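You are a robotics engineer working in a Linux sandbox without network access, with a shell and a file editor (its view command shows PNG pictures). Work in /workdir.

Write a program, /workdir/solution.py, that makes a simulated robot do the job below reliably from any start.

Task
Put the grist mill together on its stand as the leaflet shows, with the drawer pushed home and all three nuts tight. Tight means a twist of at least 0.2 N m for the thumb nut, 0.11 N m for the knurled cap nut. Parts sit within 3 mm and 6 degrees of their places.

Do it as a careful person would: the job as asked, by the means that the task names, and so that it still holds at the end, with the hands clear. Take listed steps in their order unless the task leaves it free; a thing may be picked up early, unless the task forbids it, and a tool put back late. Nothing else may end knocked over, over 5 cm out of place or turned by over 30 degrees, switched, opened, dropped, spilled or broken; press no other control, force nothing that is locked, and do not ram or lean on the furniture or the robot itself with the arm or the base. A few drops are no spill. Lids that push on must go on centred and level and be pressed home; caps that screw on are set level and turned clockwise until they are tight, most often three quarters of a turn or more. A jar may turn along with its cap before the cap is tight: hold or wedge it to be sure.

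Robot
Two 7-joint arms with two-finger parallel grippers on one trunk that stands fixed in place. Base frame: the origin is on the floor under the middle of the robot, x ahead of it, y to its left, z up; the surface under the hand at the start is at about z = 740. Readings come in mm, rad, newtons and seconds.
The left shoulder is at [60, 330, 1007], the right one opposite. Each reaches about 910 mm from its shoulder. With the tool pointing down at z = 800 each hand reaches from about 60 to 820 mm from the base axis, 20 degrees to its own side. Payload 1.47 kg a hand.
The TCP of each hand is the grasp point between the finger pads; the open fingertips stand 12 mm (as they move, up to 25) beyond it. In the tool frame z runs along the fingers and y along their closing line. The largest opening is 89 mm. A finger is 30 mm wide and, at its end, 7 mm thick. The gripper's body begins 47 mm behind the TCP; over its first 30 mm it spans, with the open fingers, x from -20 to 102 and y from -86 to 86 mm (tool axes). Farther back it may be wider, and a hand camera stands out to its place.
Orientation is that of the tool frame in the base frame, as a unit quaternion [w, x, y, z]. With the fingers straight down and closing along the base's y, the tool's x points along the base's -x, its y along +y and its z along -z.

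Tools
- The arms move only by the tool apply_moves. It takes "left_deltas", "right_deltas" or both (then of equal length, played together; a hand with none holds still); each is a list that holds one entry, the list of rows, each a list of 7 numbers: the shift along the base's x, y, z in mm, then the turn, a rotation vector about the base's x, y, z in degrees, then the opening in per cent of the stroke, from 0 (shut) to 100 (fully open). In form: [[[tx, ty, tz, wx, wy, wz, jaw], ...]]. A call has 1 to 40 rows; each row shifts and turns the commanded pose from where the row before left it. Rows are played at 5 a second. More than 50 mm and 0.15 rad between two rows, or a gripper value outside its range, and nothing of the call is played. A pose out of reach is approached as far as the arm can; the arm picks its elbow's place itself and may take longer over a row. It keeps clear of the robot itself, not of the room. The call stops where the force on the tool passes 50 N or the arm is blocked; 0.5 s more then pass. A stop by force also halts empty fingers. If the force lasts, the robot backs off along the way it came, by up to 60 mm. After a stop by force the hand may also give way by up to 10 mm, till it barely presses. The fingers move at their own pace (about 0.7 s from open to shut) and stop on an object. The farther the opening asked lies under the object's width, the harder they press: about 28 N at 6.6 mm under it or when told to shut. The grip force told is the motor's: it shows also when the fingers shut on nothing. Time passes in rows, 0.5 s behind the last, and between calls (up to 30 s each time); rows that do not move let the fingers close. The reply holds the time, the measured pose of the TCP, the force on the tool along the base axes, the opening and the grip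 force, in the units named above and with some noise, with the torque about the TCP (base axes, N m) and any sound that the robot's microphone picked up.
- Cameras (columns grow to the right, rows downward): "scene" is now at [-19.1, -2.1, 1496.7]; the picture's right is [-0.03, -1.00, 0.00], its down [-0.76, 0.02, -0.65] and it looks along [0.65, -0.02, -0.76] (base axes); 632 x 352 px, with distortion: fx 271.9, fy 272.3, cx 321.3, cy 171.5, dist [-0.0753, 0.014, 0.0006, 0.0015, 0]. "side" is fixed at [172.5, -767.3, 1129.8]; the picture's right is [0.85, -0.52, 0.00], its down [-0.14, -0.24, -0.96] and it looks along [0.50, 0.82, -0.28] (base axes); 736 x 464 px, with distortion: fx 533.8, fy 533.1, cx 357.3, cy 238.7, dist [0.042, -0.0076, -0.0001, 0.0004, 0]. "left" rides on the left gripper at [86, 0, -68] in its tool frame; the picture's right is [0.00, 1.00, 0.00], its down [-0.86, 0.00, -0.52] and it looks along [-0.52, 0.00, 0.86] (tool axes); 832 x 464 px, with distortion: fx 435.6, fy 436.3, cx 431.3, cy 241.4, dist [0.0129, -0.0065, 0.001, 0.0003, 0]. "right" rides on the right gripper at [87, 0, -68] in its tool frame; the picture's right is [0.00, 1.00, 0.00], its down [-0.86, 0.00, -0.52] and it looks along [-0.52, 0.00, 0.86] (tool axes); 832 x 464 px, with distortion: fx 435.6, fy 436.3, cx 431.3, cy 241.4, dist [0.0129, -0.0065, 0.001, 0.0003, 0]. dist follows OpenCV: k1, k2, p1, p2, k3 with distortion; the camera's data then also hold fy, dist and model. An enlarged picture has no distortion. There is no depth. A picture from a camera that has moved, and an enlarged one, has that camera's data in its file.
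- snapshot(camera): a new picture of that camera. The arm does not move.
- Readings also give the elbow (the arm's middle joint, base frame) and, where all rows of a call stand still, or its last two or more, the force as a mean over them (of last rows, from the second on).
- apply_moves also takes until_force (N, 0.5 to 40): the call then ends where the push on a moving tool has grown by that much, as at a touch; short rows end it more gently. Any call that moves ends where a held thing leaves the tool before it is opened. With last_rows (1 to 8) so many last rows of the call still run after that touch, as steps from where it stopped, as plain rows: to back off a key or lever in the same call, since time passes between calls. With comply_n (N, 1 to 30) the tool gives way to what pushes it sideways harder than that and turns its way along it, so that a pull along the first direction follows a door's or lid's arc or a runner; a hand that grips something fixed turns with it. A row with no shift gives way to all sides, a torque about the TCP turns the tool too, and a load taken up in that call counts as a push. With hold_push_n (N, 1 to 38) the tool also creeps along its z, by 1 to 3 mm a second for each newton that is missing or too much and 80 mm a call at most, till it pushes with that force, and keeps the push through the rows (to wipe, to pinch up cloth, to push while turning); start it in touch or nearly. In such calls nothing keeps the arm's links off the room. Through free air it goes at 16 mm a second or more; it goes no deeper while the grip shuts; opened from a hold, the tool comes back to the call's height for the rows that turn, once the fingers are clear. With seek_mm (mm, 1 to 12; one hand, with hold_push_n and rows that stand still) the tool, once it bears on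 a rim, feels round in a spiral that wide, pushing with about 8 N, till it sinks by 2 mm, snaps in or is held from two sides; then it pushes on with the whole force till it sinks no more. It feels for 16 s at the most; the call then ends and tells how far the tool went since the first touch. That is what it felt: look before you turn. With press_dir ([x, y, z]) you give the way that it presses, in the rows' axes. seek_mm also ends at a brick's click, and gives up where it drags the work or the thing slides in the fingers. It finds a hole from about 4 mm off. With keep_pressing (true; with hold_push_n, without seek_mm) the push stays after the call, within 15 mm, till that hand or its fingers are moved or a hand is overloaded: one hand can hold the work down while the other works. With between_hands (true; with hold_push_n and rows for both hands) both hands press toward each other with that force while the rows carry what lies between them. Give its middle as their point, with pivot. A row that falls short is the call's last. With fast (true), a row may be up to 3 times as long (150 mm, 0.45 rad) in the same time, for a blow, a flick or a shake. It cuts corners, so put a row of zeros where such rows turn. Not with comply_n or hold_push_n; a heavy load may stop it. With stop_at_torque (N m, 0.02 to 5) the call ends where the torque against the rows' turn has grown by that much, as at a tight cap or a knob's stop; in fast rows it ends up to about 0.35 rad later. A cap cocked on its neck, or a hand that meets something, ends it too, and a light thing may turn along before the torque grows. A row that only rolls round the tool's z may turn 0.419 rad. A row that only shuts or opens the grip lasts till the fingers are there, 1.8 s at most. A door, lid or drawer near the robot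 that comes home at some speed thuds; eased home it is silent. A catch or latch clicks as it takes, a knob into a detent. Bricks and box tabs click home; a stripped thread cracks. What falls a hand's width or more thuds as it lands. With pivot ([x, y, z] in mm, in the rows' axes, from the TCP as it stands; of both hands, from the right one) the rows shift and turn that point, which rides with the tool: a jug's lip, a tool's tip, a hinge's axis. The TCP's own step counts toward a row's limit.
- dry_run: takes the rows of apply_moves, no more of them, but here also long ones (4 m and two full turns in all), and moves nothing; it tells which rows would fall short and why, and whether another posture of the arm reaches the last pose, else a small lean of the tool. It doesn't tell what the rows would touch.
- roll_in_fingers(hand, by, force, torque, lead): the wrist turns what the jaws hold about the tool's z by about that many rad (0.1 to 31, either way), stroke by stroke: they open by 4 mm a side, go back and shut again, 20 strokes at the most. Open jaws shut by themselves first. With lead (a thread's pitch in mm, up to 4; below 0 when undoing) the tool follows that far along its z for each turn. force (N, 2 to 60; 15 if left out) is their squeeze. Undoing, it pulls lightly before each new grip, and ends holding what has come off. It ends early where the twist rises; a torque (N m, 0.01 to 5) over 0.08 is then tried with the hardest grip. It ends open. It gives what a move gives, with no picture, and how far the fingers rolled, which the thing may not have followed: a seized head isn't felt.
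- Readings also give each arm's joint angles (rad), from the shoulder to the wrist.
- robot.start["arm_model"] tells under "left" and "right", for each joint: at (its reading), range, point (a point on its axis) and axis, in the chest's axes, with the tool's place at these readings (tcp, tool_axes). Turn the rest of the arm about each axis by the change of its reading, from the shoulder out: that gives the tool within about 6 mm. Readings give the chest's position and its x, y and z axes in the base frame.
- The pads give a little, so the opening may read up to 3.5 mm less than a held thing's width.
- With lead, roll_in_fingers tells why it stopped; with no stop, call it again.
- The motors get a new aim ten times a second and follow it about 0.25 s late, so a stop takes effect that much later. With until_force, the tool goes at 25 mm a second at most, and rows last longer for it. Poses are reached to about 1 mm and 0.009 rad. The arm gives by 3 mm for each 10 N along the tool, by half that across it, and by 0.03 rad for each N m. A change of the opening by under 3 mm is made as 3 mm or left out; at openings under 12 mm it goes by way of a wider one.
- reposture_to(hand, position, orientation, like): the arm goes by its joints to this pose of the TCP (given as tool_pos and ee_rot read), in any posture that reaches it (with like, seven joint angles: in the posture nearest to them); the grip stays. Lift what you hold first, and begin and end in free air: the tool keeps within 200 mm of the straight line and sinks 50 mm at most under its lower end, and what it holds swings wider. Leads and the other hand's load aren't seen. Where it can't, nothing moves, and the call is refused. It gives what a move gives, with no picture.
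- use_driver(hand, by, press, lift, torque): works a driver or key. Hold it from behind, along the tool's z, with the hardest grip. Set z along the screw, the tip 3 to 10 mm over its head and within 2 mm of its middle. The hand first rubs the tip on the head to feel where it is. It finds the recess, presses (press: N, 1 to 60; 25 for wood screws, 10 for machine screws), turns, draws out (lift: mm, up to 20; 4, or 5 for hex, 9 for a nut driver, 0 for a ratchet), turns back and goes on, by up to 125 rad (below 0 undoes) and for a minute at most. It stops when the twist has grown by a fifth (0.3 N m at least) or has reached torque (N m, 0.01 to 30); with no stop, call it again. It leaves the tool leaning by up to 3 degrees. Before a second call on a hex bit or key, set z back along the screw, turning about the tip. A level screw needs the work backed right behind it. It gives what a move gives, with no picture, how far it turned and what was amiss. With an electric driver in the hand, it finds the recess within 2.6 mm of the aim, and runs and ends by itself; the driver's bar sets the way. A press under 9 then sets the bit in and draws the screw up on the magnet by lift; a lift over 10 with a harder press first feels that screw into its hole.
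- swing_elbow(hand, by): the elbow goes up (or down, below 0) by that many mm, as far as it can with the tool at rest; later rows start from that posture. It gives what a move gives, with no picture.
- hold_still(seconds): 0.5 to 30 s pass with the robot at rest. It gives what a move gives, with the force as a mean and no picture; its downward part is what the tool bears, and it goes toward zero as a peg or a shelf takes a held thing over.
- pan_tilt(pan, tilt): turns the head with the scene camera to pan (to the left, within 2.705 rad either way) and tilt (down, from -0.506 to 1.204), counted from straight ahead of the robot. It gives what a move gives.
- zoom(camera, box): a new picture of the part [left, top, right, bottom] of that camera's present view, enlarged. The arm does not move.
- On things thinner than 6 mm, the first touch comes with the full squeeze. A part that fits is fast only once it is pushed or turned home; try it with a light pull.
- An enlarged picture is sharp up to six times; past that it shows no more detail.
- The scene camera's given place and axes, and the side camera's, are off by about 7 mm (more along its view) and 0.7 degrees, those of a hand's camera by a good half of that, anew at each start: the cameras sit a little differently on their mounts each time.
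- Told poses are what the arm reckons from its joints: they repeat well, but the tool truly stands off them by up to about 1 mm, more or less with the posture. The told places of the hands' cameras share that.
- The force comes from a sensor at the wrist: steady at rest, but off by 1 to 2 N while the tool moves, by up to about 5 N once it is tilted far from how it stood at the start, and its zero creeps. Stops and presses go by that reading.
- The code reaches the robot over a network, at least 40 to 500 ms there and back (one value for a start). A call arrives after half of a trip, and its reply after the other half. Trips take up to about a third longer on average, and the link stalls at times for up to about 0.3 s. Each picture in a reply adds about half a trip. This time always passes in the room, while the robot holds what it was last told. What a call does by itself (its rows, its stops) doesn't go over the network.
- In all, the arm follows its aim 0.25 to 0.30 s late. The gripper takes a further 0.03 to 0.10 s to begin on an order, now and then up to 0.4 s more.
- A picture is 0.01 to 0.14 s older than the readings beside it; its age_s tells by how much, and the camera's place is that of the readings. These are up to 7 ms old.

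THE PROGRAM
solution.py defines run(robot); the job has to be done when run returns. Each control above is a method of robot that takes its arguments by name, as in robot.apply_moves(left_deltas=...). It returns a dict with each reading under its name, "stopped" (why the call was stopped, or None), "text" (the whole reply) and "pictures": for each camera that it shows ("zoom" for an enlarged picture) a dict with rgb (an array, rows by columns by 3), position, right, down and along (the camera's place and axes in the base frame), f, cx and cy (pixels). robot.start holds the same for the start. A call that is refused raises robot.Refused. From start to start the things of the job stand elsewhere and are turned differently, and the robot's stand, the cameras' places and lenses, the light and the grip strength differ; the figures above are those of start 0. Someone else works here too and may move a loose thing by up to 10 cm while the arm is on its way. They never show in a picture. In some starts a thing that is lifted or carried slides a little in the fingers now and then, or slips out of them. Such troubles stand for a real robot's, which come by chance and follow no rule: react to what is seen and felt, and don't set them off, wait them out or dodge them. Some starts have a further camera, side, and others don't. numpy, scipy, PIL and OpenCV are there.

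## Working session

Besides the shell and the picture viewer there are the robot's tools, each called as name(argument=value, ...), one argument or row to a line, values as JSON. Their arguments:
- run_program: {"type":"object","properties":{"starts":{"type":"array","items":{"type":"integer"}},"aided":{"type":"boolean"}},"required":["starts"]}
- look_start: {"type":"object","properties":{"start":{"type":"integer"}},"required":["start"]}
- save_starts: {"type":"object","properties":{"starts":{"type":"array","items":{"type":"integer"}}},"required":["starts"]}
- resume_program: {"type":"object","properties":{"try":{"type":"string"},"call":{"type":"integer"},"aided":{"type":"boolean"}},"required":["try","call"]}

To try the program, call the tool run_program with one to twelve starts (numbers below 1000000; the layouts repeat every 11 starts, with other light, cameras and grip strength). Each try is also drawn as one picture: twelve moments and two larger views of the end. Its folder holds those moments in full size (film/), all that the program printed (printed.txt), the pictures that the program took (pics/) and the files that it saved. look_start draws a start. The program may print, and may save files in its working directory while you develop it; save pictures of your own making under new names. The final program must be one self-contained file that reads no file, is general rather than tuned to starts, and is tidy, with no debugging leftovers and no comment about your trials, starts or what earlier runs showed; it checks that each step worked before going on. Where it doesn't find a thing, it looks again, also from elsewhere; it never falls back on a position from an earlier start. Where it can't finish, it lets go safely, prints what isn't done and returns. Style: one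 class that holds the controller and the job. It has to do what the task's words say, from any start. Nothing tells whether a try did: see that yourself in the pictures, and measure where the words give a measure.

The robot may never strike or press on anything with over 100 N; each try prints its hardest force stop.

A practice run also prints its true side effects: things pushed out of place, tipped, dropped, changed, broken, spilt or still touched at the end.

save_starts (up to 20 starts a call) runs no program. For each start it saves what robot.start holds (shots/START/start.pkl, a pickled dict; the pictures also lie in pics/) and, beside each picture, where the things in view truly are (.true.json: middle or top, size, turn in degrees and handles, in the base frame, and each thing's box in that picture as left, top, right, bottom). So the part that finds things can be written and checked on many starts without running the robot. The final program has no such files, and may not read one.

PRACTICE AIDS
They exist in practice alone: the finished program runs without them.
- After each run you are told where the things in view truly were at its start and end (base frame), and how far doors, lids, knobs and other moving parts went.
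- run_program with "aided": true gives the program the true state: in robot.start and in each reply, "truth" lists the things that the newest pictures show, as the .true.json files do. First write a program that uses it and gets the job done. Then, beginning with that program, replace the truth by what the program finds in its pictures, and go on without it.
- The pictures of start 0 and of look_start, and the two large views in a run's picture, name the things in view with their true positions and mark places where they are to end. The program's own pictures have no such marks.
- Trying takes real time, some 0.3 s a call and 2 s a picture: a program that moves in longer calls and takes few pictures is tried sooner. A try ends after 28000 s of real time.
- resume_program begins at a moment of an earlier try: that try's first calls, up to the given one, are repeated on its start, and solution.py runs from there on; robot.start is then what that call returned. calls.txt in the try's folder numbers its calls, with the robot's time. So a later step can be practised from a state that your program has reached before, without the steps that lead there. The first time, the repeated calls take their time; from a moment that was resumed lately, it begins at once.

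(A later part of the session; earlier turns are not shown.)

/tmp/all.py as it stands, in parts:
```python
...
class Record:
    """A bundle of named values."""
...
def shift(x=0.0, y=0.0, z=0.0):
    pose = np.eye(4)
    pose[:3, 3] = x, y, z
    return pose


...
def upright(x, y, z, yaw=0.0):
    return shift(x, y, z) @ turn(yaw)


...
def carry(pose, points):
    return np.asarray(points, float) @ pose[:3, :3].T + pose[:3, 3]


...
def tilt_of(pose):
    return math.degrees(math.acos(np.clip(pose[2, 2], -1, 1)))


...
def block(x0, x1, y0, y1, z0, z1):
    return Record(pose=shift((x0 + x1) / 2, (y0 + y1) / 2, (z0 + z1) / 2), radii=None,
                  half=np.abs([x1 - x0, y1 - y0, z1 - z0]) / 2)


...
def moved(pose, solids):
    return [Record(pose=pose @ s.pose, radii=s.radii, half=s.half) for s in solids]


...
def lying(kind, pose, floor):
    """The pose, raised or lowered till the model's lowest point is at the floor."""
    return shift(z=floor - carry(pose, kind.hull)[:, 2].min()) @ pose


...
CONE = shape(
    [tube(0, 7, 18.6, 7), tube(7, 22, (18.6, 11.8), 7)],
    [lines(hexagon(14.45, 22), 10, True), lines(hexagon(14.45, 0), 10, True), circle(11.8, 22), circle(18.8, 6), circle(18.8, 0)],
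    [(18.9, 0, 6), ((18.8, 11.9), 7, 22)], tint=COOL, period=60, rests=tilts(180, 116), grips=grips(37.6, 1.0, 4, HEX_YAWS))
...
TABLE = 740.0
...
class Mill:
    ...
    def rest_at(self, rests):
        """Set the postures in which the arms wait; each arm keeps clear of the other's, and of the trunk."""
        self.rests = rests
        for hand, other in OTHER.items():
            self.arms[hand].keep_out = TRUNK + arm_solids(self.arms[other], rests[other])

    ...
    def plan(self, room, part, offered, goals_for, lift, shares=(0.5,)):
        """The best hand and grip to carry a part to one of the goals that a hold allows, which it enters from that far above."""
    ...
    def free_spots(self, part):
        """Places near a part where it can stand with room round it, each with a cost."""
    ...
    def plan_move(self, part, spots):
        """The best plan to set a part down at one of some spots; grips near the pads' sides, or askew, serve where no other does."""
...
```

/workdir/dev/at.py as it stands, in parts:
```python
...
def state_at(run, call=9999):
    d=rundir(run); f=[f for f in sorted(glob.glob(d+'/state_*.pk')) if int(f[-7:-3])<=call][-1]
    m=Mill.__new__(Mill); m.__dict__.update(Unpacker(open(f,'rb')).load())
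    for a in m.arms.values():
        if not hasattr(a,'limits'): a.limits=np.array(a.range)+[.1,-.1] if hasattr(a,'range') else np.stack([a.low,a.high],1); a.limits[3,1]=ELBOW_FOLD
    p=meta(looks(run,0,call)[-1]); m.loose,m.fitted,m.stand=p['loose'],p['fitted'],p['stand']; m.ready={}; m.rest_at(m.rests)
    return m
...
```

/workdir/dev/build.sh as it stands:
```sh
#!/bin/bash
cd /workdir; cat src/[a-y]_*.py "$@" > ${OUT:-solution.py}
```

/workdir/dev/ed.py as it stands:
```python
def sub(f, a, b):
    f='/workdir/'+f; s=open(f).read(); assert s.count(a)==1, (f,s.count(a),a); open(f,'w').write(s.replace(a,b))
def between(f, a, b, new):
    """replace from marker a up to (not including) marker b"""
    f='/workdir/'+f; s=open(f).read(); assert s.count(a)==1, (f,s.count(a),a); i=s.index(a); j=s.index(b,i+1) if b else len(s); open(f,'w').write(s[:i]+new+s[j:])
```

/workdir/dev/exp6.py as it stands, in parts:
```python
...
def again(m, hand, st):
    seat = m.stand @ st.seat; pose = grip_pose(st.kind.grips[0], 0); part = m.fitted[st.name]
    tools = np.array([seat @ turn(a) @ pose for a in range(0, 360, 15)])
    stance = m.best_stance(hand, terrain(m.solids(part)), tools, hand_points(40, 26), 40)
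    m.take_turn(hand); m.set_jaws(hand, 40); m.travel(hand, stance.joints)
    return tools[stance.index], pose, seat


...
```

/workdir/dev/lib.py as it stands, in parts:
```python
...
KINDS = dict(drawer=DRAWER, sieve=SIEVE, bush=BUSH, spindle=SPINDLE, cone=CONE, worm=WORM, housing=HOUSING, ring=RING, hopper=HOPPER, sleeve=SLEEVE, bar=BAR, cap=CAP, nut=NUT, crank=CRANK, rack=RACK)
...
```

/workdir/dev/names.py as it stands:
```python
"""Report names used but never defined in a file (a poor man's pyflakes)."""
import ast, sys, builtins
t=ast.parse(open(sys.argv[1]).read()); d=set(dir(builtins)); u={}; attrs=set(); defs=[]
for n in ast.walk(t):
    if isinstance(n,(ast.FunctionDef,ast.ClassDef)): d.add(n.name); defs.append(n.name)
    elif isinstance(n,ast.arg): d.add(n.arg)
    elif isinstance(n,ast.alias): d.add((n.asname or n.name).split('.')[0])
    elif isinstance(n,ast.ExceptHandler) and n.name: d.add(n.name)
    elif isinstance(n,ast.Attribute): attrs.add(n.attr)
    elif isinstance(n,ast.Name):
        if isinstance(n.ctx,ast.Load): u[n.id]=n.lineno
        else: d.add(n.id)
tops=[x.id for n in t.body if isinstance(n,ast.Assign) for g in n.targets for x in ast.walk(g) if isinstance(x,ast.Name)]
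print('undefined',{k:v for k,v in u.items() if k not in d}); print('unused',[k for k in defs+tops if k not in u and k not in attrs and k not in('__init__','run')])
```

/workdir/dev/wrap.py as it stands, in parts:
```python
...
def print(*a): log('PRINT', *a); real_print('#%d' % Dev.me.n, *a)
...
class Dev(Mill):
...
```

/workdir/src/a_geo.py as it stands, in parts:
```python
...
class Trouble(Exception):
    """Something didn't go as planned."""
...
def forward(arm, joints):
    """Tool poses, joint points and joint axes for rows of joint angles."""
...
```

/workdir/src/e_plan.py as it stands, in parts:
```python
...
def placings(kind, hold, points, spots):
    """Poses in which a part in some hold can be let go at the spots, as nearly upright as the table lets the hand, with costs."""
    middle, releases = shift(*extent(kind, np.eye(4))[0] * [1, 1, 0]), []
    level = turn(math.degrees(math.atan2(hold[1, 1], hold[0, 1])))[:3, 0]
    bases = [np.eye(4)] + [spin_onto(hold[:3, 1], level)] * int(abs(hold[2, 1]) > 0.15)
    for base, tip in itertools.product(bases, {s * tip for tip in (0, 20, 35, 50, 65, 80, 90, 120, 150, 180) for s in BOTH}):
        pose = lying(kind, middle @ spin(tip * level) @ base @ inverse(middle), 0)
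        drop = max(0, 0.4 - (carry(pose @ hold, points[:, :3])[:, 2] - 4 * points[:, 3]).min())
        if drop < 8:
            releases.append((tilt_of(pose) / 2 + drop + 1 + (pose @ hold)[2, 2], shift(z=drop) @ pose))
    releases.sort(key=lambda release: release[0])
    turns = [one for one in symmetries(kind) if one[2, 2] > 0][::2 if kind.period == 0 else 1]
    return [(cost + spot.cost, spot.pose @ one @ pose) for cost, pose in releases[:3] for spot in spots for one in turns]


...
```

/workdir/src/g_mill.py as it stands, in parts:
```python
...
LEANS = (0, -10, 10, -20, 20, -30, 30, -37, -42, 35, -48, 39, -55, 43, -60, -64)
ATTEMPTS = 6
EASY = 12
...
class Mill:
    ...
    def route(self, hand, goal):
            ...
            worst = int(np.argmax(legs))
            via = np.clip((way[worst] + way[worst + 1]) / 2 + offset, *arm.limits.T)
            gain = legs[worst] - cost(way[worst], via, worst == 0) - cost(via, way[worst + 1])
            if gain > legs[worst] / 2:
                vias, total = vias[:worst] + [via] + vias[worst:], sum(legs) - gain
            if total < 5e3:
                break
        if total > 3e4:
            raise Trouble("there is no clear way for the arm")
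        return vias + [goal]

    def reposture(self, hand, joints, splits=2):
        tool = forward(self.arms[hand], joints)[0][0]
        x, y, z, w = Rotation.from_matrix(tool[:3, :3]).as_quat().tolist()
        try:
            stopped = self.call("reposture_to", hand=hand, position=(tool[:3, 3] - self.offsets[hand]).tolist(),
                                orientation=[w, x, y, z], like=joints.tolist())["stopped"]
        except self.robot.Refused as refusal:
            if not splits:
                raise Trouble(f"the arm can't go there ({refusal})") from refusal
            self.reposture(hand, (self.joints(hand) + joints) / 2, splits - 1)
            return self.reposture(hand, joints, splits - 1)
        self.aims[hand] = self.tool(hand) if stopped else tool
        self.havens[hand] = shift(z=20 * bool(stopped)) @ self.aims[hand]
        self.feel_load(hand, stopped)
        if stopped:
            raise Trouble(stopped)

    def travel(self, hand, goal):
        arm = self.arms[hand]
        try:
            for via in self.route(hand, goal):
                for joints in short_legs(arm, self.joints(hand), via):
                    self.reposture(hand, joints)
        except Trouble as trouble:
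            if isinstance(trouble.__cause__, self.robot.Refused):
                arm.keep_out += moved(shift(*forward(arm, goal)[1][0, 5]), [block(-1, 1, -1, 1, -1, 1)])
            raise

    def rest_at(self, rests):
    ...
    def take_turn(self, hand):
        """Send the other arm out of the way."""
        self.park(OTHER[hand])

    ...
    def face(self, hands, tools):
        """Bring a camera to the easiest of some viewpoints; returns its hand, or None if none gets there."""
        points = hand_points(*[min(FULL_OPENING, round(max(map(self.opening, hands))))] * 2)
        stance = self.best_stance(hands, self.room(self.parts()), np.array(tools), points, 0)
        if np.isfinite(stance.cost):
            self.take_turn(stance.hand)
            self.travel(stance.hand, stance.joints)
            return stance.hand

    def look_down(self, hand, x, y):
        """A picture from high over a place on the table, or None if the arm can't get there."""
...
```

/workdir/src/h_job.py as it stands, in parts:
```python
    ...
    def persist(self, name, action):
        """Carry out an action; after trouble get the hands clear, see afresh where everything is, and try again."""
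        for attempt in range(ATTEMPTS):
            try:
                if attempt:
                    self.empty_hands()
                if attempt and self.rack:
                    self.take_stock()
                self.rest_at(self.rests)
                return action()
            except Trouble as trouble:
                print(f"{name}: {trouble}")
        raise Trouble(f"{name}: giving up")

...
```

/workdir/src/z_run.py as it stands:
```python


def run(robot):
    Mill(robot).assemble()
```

```bash
cd /workdir && cat src/b_solids.py; sed -n 110,212p src/e_plan.py
```

```text
# ---------------------------------------------------------------- solids and outlines

BOTH = (1, -1)


def block(x0, x1, y0, y1, z0, z1):
    return Record(pose=shift((x0 + x1) / 2, (y0 + y1) / 2, (z0 + z1) / 2), radii=None,
                  half=np.abs([x1 - x0, y1 - y0, z1 - z0]) / 2)


def tube(z0, z1, outer, inner=0.0, x=0.0, y=0.0):
    """An upright tube; outer and inner are radii, or pairs of radii (foot, top)."""
    radii = np.array([np.broadcast_to(outer, 2), np.broadcast_to(inner, 2)], float)
    return Record(pose=shift(x, y, (z0 + z1) / 2), radii=radii,
                  half=np.array([radii.max(), radii.max(), (z1 - z0) / 2]))


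def moved(pose, solids):
    return [Record(pose=pose @ s.pose, radii=s.radii, half=s.half) for s in solids]


def rod(a, b, radius):
    return moved(shift(*a) @ spin_onto([0, 0, 1], b - a), [tube(-radius, np.linalg.norm(b - a) + radius, radius)])


def solids_of(parts):
    return [solid for part in parts for solid in moved(part.pose, part.kind.solids)]


@functools.lru_cache(maxsize=None)
def symmetries(kind):
    """The turns that leave a part as it is."""
    flips = [np.eye(4)] + kind.reversible * [shift(z=kind.hull[:, 2].max()) @ spin([180, 0, 0])]
    return np.array([turn(angle) @ flip for flip in flips for angle in range(0, 360, kind.period or 15)])


def distance(solids, points):
    """Signed distance from each point to the nearest solid."""
    nearest = np.full(points.shape[:-1], 1e3)
    for solid in solids:
        x, y, z = np.moveaxis((points - solid.pose[:3, 3]) @ solid.pose[:3, :3], -1, 0)
        if solid.radii is None:
            excess = [np.abs(x) - solid.half[0], np.abs(y) - solid.half[1]]
        else:
            radius, share = np.hypot(x, y), np.clip(z / solid.half[2] / 2 + 0.5, 0, 1)
            outer, inner = (low + (high - low) * share for low, high in solid.radii)
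            excess = [np.maximum(radius - outer, np.where(inner > 0, inner - radius, -1e3))]
        excess = np.array(excess + [np.abs(z) - solid.half[2]])
        nearest = np.minimum(nearest, np.sqrt((np.maximum(excess, 0) ** 2).sum(0)) + np.minimum(excess.max(0), 0))
    return nearest


def skin(solids, spacing):
    """Points all over the solids' surfaces."""
    points = []
    for solid in solids:
        ticks = [np.linspace(-half, half, math.ceil(2 * half / spacing) + 1) for half in solid.half]
        if solid.radii is None:
            grid = np.stack(np.meshgrid(*ticks), -1).reshape(-1, 3)
            local = grid[(np.abs(grid) > solid.half - 1e-6).any(1)]
        else:
            local = np.vstack([circle(radius, z, count=max(12, 3 * len(ticks[0])))[:, :3]
                               for radius, z in zip(np.linspace(*solid.radii[0], len(ticks[2])), ticks[2])])
        points.append(carry(solid.pose, local))
    return np.vstack(points)


def extent(kind, pose):
    """The middle of a model and its radius about that."""
    points = carry(pose, kind.hull)
    middle = (points.max(0) + points.min(0)) / 2
    return middle, np.linalg.norm(points - middle, axis=1).max()


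def circle(radius, z, x=0.0, y=0.0, count=36, arc=(0, 360)):
    """Edge samples, each a point and the stretch of edge that it stands for."""
    span = math.radians(arc[1] - arc[0]) / count
    angle = math.radians(arc[0]) + (np.arange(count) + 0.5) * span
    cos, sin, zero = radius * np.cos(angle), radius * np.sin(angle), 0 * angle
    return np.stack([x + cos, y + sin, z + zero, -sin * span, cos * span, zero], 1)


def lines(corners, count=12, closed=False):
    corners = np.array(corners, float)
    ends = np.roll(corners, -1, 0) if closed else corners[1:]
    share = np.linspace(0.1, 0.9, count)[:, None]
    return np.vstack([np.hstack([a + share * (b - a), np.tile((b - a) / count, (count, 1))]) for a, b in zip(corners, ends)])


def placed(pose, samples):
    return np.hstack([carry(pose, samples[:, :3]), samples[:, 3:] @ pose[:3, :3].T])


def oblong(x0, x1, y0, y1, z, count=16):
    return lines([(x0, y0, z), (x1, y0, z), (x1, y1, z), (x0, y1, z)], count, True)


def hexagon(flats, z, phase=0.0):
    angle = np.radians(phase + 60 * np.arange(6))
    radius = flats / math.sqrt(3)
    return np.stack([radius * np.cos(angle), radius * np.sin(angle), z + 0 * angle], 1)


def hex_prism(flats, z0, z1):
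    return np.vstack([lines(ends, 10) for ends in zip(hexagon(flats, z0), hexagon(flats, z1))]
                     + [lines(hexagon(flats, z1), 3, True)])


def shape(solids, edges, rods=(), reversible=False, **traits):
    """A model: solids to hide and to touch, edge samples, and rods (radii, z0, z1, x, y) that show silhouettes."""
    return Record(solids=list(solids), edges=np.vstack(edges), rods=[(*rod, 0, 0)[:5] for rod in rods],
                  hull=skin(solids, 4), reversible=reversible, **traits)


def outline(model, eye):
    """The model's edge samples and the silhouettes of its rods, for an eye given in the model's frame."""
    samples = [model.edges]
    for radii, z0, z1, x, y in model.rods:
        foot, top = np.broadcast_to(radii, 2)
        cos = (foot + (top - foot) * (eye[2] - z0) / (z1 - z0)) / (math.hypot(eye[0] - x, eye[1] - y) + 1e-6)
        for side in BOTH if abs(cos) < 1 else ():
            angle = math.atan2(eye[1] - y, eye[0] - x) + side * math.acos(cos)
            ends = [(x + radius * math.cos(angle), y + radius * math.sin(angle), z) for radius, z in ((foot, z0), (top, z1))]
            samples.append(lines(ends, int(5 + (z1 - z0) / 5)))
    return np.vstack(samples)


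def lying(kind, pose, floor):
    """The pose, raised or lowered till the model's lowest point is at the floor."""
    return shift(z=floor - carry(pose, kind.hull)[:, 2].min()) @ pose
    return shift(*(point - carry(pose @ CAMERA_IN_TOOL, [0, 0, reach]))) @ pose


def terrain(solids, wall):
    """Maps of the solids' height over the table, widened by each margin and by a link's radius; the tall solids; the wall's y."""
    heights = np.zeros(MAP_SIZE, np.uint8)
    skins = [(skin([solid], 5 if solid.radii is not None else 1e3), solid) for solid in solids]
    for points, solid in sorted(skins, key=lambda pair: pair[0][:, 2].max()):
        top = int(np.clip(points[:, 2].max() - TABLE + 0.3, 0, 255))
        corners = np.round((points[:, :2] - MAP_CORNER)[:, ::-1]).astype(np.int32)
        if solid.radii is not None and solid.radii[1].min() > 20 and solid.pose[2, 2] > 0.99:
            outer, inner = solid.radii[0].max(), solid.radii[1].min()
            centre = np.round((solid.pose[:2, 3] - MAP_CORNER)[::-1]).astype(int)
            cv2.circle(heights, tuple(map(int, centre)), round((outer + inner) / 2), top, round(outer - inner))
        else:
            cv2.fillConvexPoly(heights, cv2.convexHull(corners), top)
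    maps = [heights]
    for growth in np.diff(MARGINS):
        maps.append(cv2.dilate(maps[-1], cv2.getStructuringElement(cv2.MORPH_ELLIPSE, (2 * growth + 1,) * 2)))
    low = cv2.dilate(np.minimum(heights, LOW), np.ones((2 * LINK_RADIUS + 1,) * 2, np.uint8))
    return Record(maps=maps, low=low, tall=[solid for points, solid in skins if points[:, 2].max() > TABLE + LOW], wall=wall)


def map_cells(points):
    x, y = (np.clip(points[..., k] - MAP_CORNER[k] + 0.5, 0, MAP_SIZE[k] - 1).astype(int) for k in (0, 1))
    return x * MAP_SIZE[1] + y


def hand_clearance(room, tools, points):
    """For each tool pose, the widest margin that its points keep from the terrain and the wall; -1 if they touch."""
    world = points[:, :3] @ tools[:, :3, :3].transpose(0, 2, 1) + tools[:, None, :3, 3]
    cells, height, beside = map_cells(world), world[..., 2] - TABLE, room.wall - 8 - world[..., 1].max(1)
    clearance = np.full(len(tools), -1)
    for margin, heights in zip(MARGINS, room.maps):
        clearance[(height - margin * points[:, 3] > heights.ravel()[cells]).all(1) & (beside > margin)] = margin
    return clearance


def lift_for(room, part):
    """How far a part has to rise to be clear of what stands within its outline."""
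    points = carry(part.pose, part.kind.hull)
    within = points.mean(0) + np.linspace(0, 1, 5)[:, None, None] * (points - points.mean(0))
    return max(HOVER, TABLE + room.maps[1].ravel()[map_cells(within)].max() + 15 - points[:, 2].min())


def arm_solids(arm, joints):
    tools, points, _ = forward(arm, joints)
    shoulder, elbow, wrist = points[0, [1, 3, 5]]
    return rod(shoulder, elbow, 60) + rod(elbow, wrist, 55) + moved(tools[0], [block(-70, 125, -100, 100, -310, 30)])


def arm_clearance(room, arm, joints):
    """For each row of joint angles, how far the links stay from the terrain and the wall, and they and the hand from the robot."""
    tools, points, axes = forward(arm, joints)
    elbow, wrist = points[:, 3], points[:, 5]
    links = [(elbow, 72 * axes[:, 3]), (wrist, 42 * axes[:, 5])]
    links += [(elbow + share * (wrist - elbow), 30 * axes[:, 3]) for share in (0.3, 0.55, 0.8)]
    centres = np.stack([point + side * across for side in (-1, 0, 1) for point, across in links], 1)
    hand = HAND_CENTRES @ tools[:, :3, :3].transpose(0, 2, 1) + tools[:, None, :3, 3]
    gaps = np.hstack([distance(room.tall, centres), distance(arm.keep_out, np.hstack([centres, hand])),
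                      centres[..., 2] - TABLE - room.low.ravel()[map_cells(centres)], room.wall - centres[..., 1]])
    return gaps.min(1) - LINK_RADIUS


def short_legs(arm, start, goal):
    """Postures on the joints' even way to a goal, so close together that the tool stays near the straight line between them."""
    path = forward(arm, np.linspace(start, goal, 11))[0][:, :3, 3]
    strayed, dipped = np.linalg.norm(path - np.linspace(path[0], path[-1], 11), axis=1).max(), path[[0, -1], 2].min() - path[:, 2].min()
    if strayed < 120 and dipped < 25:
        return [goal]
    return short_legs(arm, start, (start + goal) / 2) + short_legs(arm, (start + goal) / 2, goal)


def posture_cost(joints):
    """How near the arm is to being stretched out, folded up, or at the end of its wrist roll."""
    elbow, roll = joints[:, 3], np.abs(joints[:, 6])
    return 10 * np.abs(elbow - np.clip(elbow, 0.8, 2.55)) + 4 * np.maximum(roll - 2.6, 0) + np.where(roll > 2.96, np.inf, 0)


def clearance_cost(clearance):
    return np.where(clearance < 2, np.inf, np.interp(clearance, (2, 4, 7, 11, 16), (9, 4, 1.5, 0.4, 0)))


def stances(room, arm, tools, points, lift):
    """What it costs to take each of some tool poses, by room and reach, and the posture that far above it."""
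    flat = tools.reshape(-1, 4, 4)
    least = clearance_cost(hand_clearance(room, flat, points))
    costs, joints = np.full(len(flat), np.inf), np.zeros((len(flat), 7))
    for swivel in (0, 0.5, -0.5, 1.0, -1.0):
        trial = np.flatnonzero(least + abs(swivel) + 0.5 < costs)
        if not len(trial):
            break
        high, reached = postures(arm, shift(z=lift) @ flat[trial], swivel)
        low, also = solve(arm, flat[trial], high, 12)
        trial, high, low = (values[reached & also] for values in (trial, high, low))
        if len(trial):
            gap = arm_clearance(room, arm, np.vstack([high, low])).reshape(2, -1).min(0)
            total = least[trial] + np.maximum(posture_cost(high), posture_cost(low)) + abs(swivel) + clearance_cost((gap - 8) / 2)
            better = total < costs[trial]
            costs[trial[better]], joints[trial[better]] = total[better], high[better]
    return costs.reshape(tools.shape[:-2]), joints.reshape(*tools.shape[:-2], 7)
```

```bash
cd /workdir && export OMP_NUM_THREADS=1 OPENBLAS_NUM_THREADS=1; grep -n "class Trouble" -B2 -A4 src/*.py; cat dev/state.sh; python3 - <<'E'
import sys; sys.path.insert(0,'dev')
from ed import *
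sub('src/e_plan.py','''    """Poses in which a part in some hold can be let go at the spots, as nearly upright as the table lets the hand, with costs."""
''','''    """Poses in which a part in some hold can be let go at the spots, with costs: nearly upright, or else as it can rest."""
''')
sub('src/e_plan.py','''        if drop < 8:
            releases.append((tilt_of(pose) / 2 + drop + 1 + (pose @ hold)[2, 2], shift(z=drop) @ pose))
''','''        tumble = min(abs(tilt_of(pose) - tilt_of(rest)) for rest in [np.eye(4), *kind.rests]) if tilt_of(pose) > 62 else 0
        if drop < 8:
            releases.append((tilt_of(pose) / 2 + tumble + drop + 1 + (pose @ hold)[2, 2], shift(z=drop) @ pose))
''')
E
cat > /tmp/t23.py <<'E'
import sys; sys.path.insert(0,'/workdir/dev')
from at import *
m=state_at('027_73',400)
m.loose=[p for p in m.loose if p.kind is not CONE]
for name in ('cone','ring','nut','cap','bush','sieve','hopper','housing','worm','crank','drawer'):
    kind=KINDS[name]
    for rest in kind.rests:
        part=Record(kind=kind,pose=lying(kind,upright(450,-330,0,40)@rest,TABLE)); m.loose.append(part)
        t=time.time(); plan=m.plan_move(part,list(m.free_spots(part))); m.loose.remove(part)
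        print(name,'%.0f'%tilt_of(rest),'->', 'none' if np.isinf(plan.cost) else '%.0f lean %d cost %.1f drop %.1f'%(tilt_of(plan.goal),plan.lean,plan.cost,carry(plan.goal,kind.hull)[:,2].min()-TABLE),'%.0fs'%(time.time()-t),flush=True)
E
timeout 560 python3 /tmp/t23.py
```

```text
src/a_geo.py-13-
src/a_geo.py-14-
src/a_geo.py:15:class Trouble(Exception):
src/a_geo.py-16-    """Something didn't go as planned."""
src/a_geo.py-17-
src/a_geo.py-18-
src/a_geo.py-19-class Record:
#!/bin/bash
python3 -c "
import base64,sys
print('\n\nSTATE =', repr(base64.b64encode(open('$1','rb').read())))" > /workdir/dev/state.py
cone 180 -> 120 lean 0 cost 65.1 drop 0.0 2s
cone 116 -> 35 lean -60 cost 26.2 drop 3.3 2s
ring 180 -> 90 lean 30 cost 49.4 drop 0.0 2s
ring 90 -> 0 lean -55 cost 6.0 drop 0.0 0s
nut 180 -> 90 lean -60 cost 55.1 drop 4.7 1s
nut 90 -> 20 lean 10 cost 18.5 drop 5.3 1s
cap 180 -> 90 lean -64 cost 58.1 drop 6.6 1s
cap 90 -> 20 lean 10 cost 19.0 drop 5.9 1s
cap 50 -> 0 lean -48 cost 5.5 drop 0.0 1s
bush 180 -> 90 lean -64 cost 56.2 drop 4.7 1s
bush 90 -> 0 lean -60 cost 14.9 drop 7.7 1s
bush 67 -> 0 lean -55 cost 5.8 drop 0.1 1s
sieve 180 -> 90 lean 30 cost 49.4 drop 0.0 1s
sieve 90 -> 20 lean 10 cost 14.0 drop 0.9 1s
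hopper 180 -> 65 lean 43 cost 50.4 drop 6.2 1s
hopper 90 -> 35 lean -20 cost 23.4 drop 1.2 1s
hopper 65 -> 0 lean 10 cost 2.8 drop 0.0 1s
housing 180 -> 50 lean -55 cost 35.0 drop 0.0 2s
housing 90 -> 0 lean -55 cost 5.8 drop 0.0 1s
housing 90 -> 0 lean 43 cost 6.7 drop 0.0 1s
worm 90 -> 0 lean -55 cost 12.3 drop 7.4 2s
crank 159 -> 50 lean 30 cost 33.1 drop 0.0 2s
crank 79 -> 0 lean 20 cost 6.0 drop 0.0 0s
crank 79 -> 0 lean 20 cost 6.0 drop 0.0 1s
drawer 180 -> 90 lean 0 cost 51.7 drop 0.0 1s
drawer 90 -> 0 lean 30 cost 7.0 drop 0.0 1s
drawer 90 -> 0 lean -55 cost 8.0 drop 0.0 0s
drawer 90 -> 0 lean -55 cost 7.8 drop 0.0 0s
```

```bash
cd /workdir && export OMP_NUM_THREADS=1 OPENBLAS_NUM_THREADS=1; python3 - <<'E'
import sys; sys.path.insert(0,'dev')
from ed import *
sub('src/a_geo.py','''    """Something didn't go as planned."""
''','''    """Something didn't go as planned."""


class NoWay(Trouble):
    """The arm has no way to where it should go."""
''')
sub('src/g_mill.py','raise Trouble("there is no clear way for the arm")','raise NoWay("there is no clear way for the arm")')
sub('src/g_mill.py','''raise Trouble(f"the arm can't go there ({refusal})") from refusal''','''raise NoWay(f"the arm can't go there ({refusal})") from refusal''')
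sub('src/g_mill.py','''        except Trouble as trouble:
            if isinstance(trouble.__cause__, self.robot.Refused):
                arm.keep_out += moved(shift(*forward(arm, goal)[1][0, 5]), [block(-1, 1, -1, 1, -1, 1)])
            raise
''','''        except NoWay:
            arm.keep_out += moved(shift(*forward(arm, goal)[1][0, 5]), [block(-1, 1, -1, 1, -1, 1)])
            raise
''')
sub('src/g_mill.py','''            self.take_turn(stance.hand)
            self.travel(stance.hand, stance.joints)
            return stance.hand
''','''            self.take_turn(stance.hand)
            with contextlib.suppress(NoWay):
                self.travel(stance.hand, stance.joints)
                return stance.hand
''')
sub('src/g_mill.py','ATTEMPTS = 6','ATTEMPTS = 8')
E
ls runs/027_start73/state_*; cat > dev/one.py <<'E'

_actions = Dev.actions
Dev.actions = lambda self: _actions(self)[:1]
E
dev/state.sh $(ls runs/027_start73/state_*.pk | tail -1); dev/build.sh dev/wrap.py dev/state.py dev/one.py; sed -n 333,338p runs/027_start73/calls.txt | cut -c1-150
```

```text
runs/027_start73/state_0000.pk
runs/027_start73/state_0003.pk
runs/027_start73/state_0052.pk
runs/027_start73/state_0086.pk
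runs/027_start73/state_0238.pk
runs/027_start73/state_0263.pk
runs/027_start73/state_0291.pk
runs/027_start73/state_0318.pk
333 533.2 s apply_moves
334 534.7 s apply_moves
335 536.2 s apply_moves
336 540.4 s reposture_to
337 541.5 s hold_still
338 541.7 s snapshot
```

```bash
cd /workdir && python3 - <<'E'
import sys; sys.path.insert(0,'dev')
from ed import *
sub('src/h_job.py','''        """Carry out an action; after trouble get the hands clear, see afresh where everything is, and try again."""
''','''        """Carry out an action; after trouble get the hands clear, see afresh where everything is, and try again.

        Places to which an arm found no way are shunned on every other attempt.
        """
''')
sub('src/h_job.py','''                self.rest_at(self.rests)
                return action()''','''                if attempt % 2 == 0:
                    self.rest_at(self.rests)
                return action()''')
E
dev/build.sh dev/wrap.py dev/state.py dev/one.py
```

```text
(no output)
```

resume_program(
  try="027_start73",
  call=335,
  aided=true,
)

```text
start 73: the program ran to its end; ended at 927 s after 178 calls; force stops 0; side effects: none; picture: runs/028_start73/film.png
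truly, at the start (base frame, mm): grits drawer middle [483.0, 362.0, 760.0], turned -161.0 degrees; sieve ring middle [511.0, 75.0, 745.0], turned 37.0 degrees; brass bush middle [669.0, 102.0, 748.0], turned -83.0 degrees; brass bush middle [449.0, 6.0, 748.0], turned -18.0 degrees; mill spindle middle [705.0, -284.0, 816.0], turned -84.0 degrees; cone burr middle [727.0, 80.0, 751.0], turned -157.0 degrees; feed worm middle [887.0, -106.0, 752.0], turned -104.0 degrees; burr housing middle [688.0, 238.0, 758.0], turned 169.0 degrees; ring burr middle [510.0, 176.0, 751.0], turned -137.0 degrees; enamel hopper middle [705.0, 411.0, 763.0], turned -2.0 degrees; spacer sleeve middle [695.0, -174.0, 790.0], turned -84.0 degrees; spacer sleeve middle [700.0, -224.0, 790.0], turned -84.0 degrees; bridge bar middle [645.0, -239.0, 760.0], turned -84.0 degrees; mill crank middle [460.0, -70.0, 759.0], turned 147.0 degrees; thumb nut middle [749.0, 1.0, 746.0], turned 0.0 degrees; thumb nut middle [808.0, -68.0, 746.0], turned 93.0 degrees
truly, at the end (base frame, mm): grits drawer middle [615.0, -30.0, 766.0], turned -90.0 degrees; sieve ring middle [628.0, -30.0, 803.0], turned 94.0 degrees; brass bush middle [628.0, -30.0, 806.0], turned -111.0 degrees; brass bush middle [361.0, -1.0, 748.0], turned -48.0 degrees; mill spindle middle [628.0, -30.0, 867.0], turned -90.0 degrees; cone burr middle [628.0, -30.0, 829.0], turned -91.0 degrees; feed worm middle [540.0, -200.0, 752.0], turned -151.0 degrees; burr housing middle [360.0, 219.0, 758.0], turned 80.0 degrees; ring burr middle [494.0, 181.0, 751.0], turned -131.0 degrees; enamel hopper middle [705.0, 411.0, 763.0], turned -2.0 degrees; spacer sleeve middle [695.0, -174.0, 790.0], turned -84.0 degrees; spacer sleeve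 middle [700.0, -224.0, 790.0], turned -84.0 degrees; bridge bar middle [645.0, -239.0, 760.0], turned -84.0 degrees; mill crank middle [360.0, -160.0, 759.0], turned 147.0 degrees; thumb nut middle [749.0, 1.0, 746.0], turned 0.0 degrees; thumb nut middle [808.0, -68.0, 746.0], turned 93.0 degrees
#322 fit the cone burr: the part isn't where it was
#496 The mill is put together.
calls 496 cpu 143
```

```bash
cd /workdir; grep "== \|PRINT\|pin \|REFUSED\|thud" runs/028_start73/log.txt | sed 's/stand \[.*missing/missing/' | cut -c1-170
```

```text
==== fit the cone burr (call 318)
PRINT fit the cone burr: the part isn't where it was
    pin cone score 0.75 ev 99.8 [566.2 165.  762. ] r[ -33.6 -176.8   -0. ]
    pin ring score 0.17 ev -44.0 [542.4 173.2 765.5] r[-32.9  87.4   6.6]
    pin ring score 0.12 ev -41.4 [543.4 173.7 764.9] r[18.5 93.3 54.1]
== examine (array([572. , 171.5, 740. ]),) 51s cpu; missing ['ring']; cone [566.2 165.  762. ] r[ -33.6 -176.8   -0. ] 0.00
    pin ring score 0.46 ev 91.8 [627.9 -29.7 832. ] r[-169.5   59.7   -1. ]
== examine (array([628.13, -29.5 , 818.  ]),) 22s cpu; missing ['ring']; cone [566.2 165.  762. ] r[ -33.6 -176.8   -0. ] 0.00
    pin ring score 0.86 ev 328.9 [493.6 181.3 740. ] r[-0.   0.  49.6]
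== examine (array([483.5, 171.5, 740. ]),) 20s cpu; missing []; ring [493.6 181.3 740. ] r[-0.   0.  49.6] 0.00
== survey (0,) 98s cpu; missing []; hopper [705.5 411.6 740. ] r[-0.   0.   5.3] 0.66, sleeve [ 695.3 -173.7  748. ] r[  0.   -0.  -71.6] 0.82, sleeve [ 700.3 -223.3  748
== fetched cone left lean 0 cost 64.9 width 37.6
    pin cone score 0.66 ev 75.0 [600.9 160.7 760.2] r[118.6  60.1 -74.2]
== examine (array([597.19, 154.73, 740.  ]),) 14s cpu; missing []; cone [600.9 160.7 760.2] r[118.6  60.1 -74.2] 0.00
== fetched cone left lean 20 cost 25.3 width 37.6
    pin cone score 0.74 ev 123.1 [608. 168. 740.] r[-0. -0.  9.]
== examine (array([598.86, 157.94, 740.  ]),) 13s cpu; missing []; cone [608. 168. 740.] r[-0. -0.  9.] 0.00
== fetched cone left lean -48 cost 4.4 width 37.6
PRINT The mill is put together.
```

```bash
cd /workdir && export OMP_NUM_THREADS=1 OPENBLAS_NUM_THREADS=1; OUT=/tmp/final.py dev/build.sh src/z_run.py; python3 dev/names.py /tmp/final.py; dev/build.sh dev/wrap.py; rm -rf old/src_029; cp -r src old/src_029; grep -c STATE solution.py
```

```text
undefined {}
unused []
2
```

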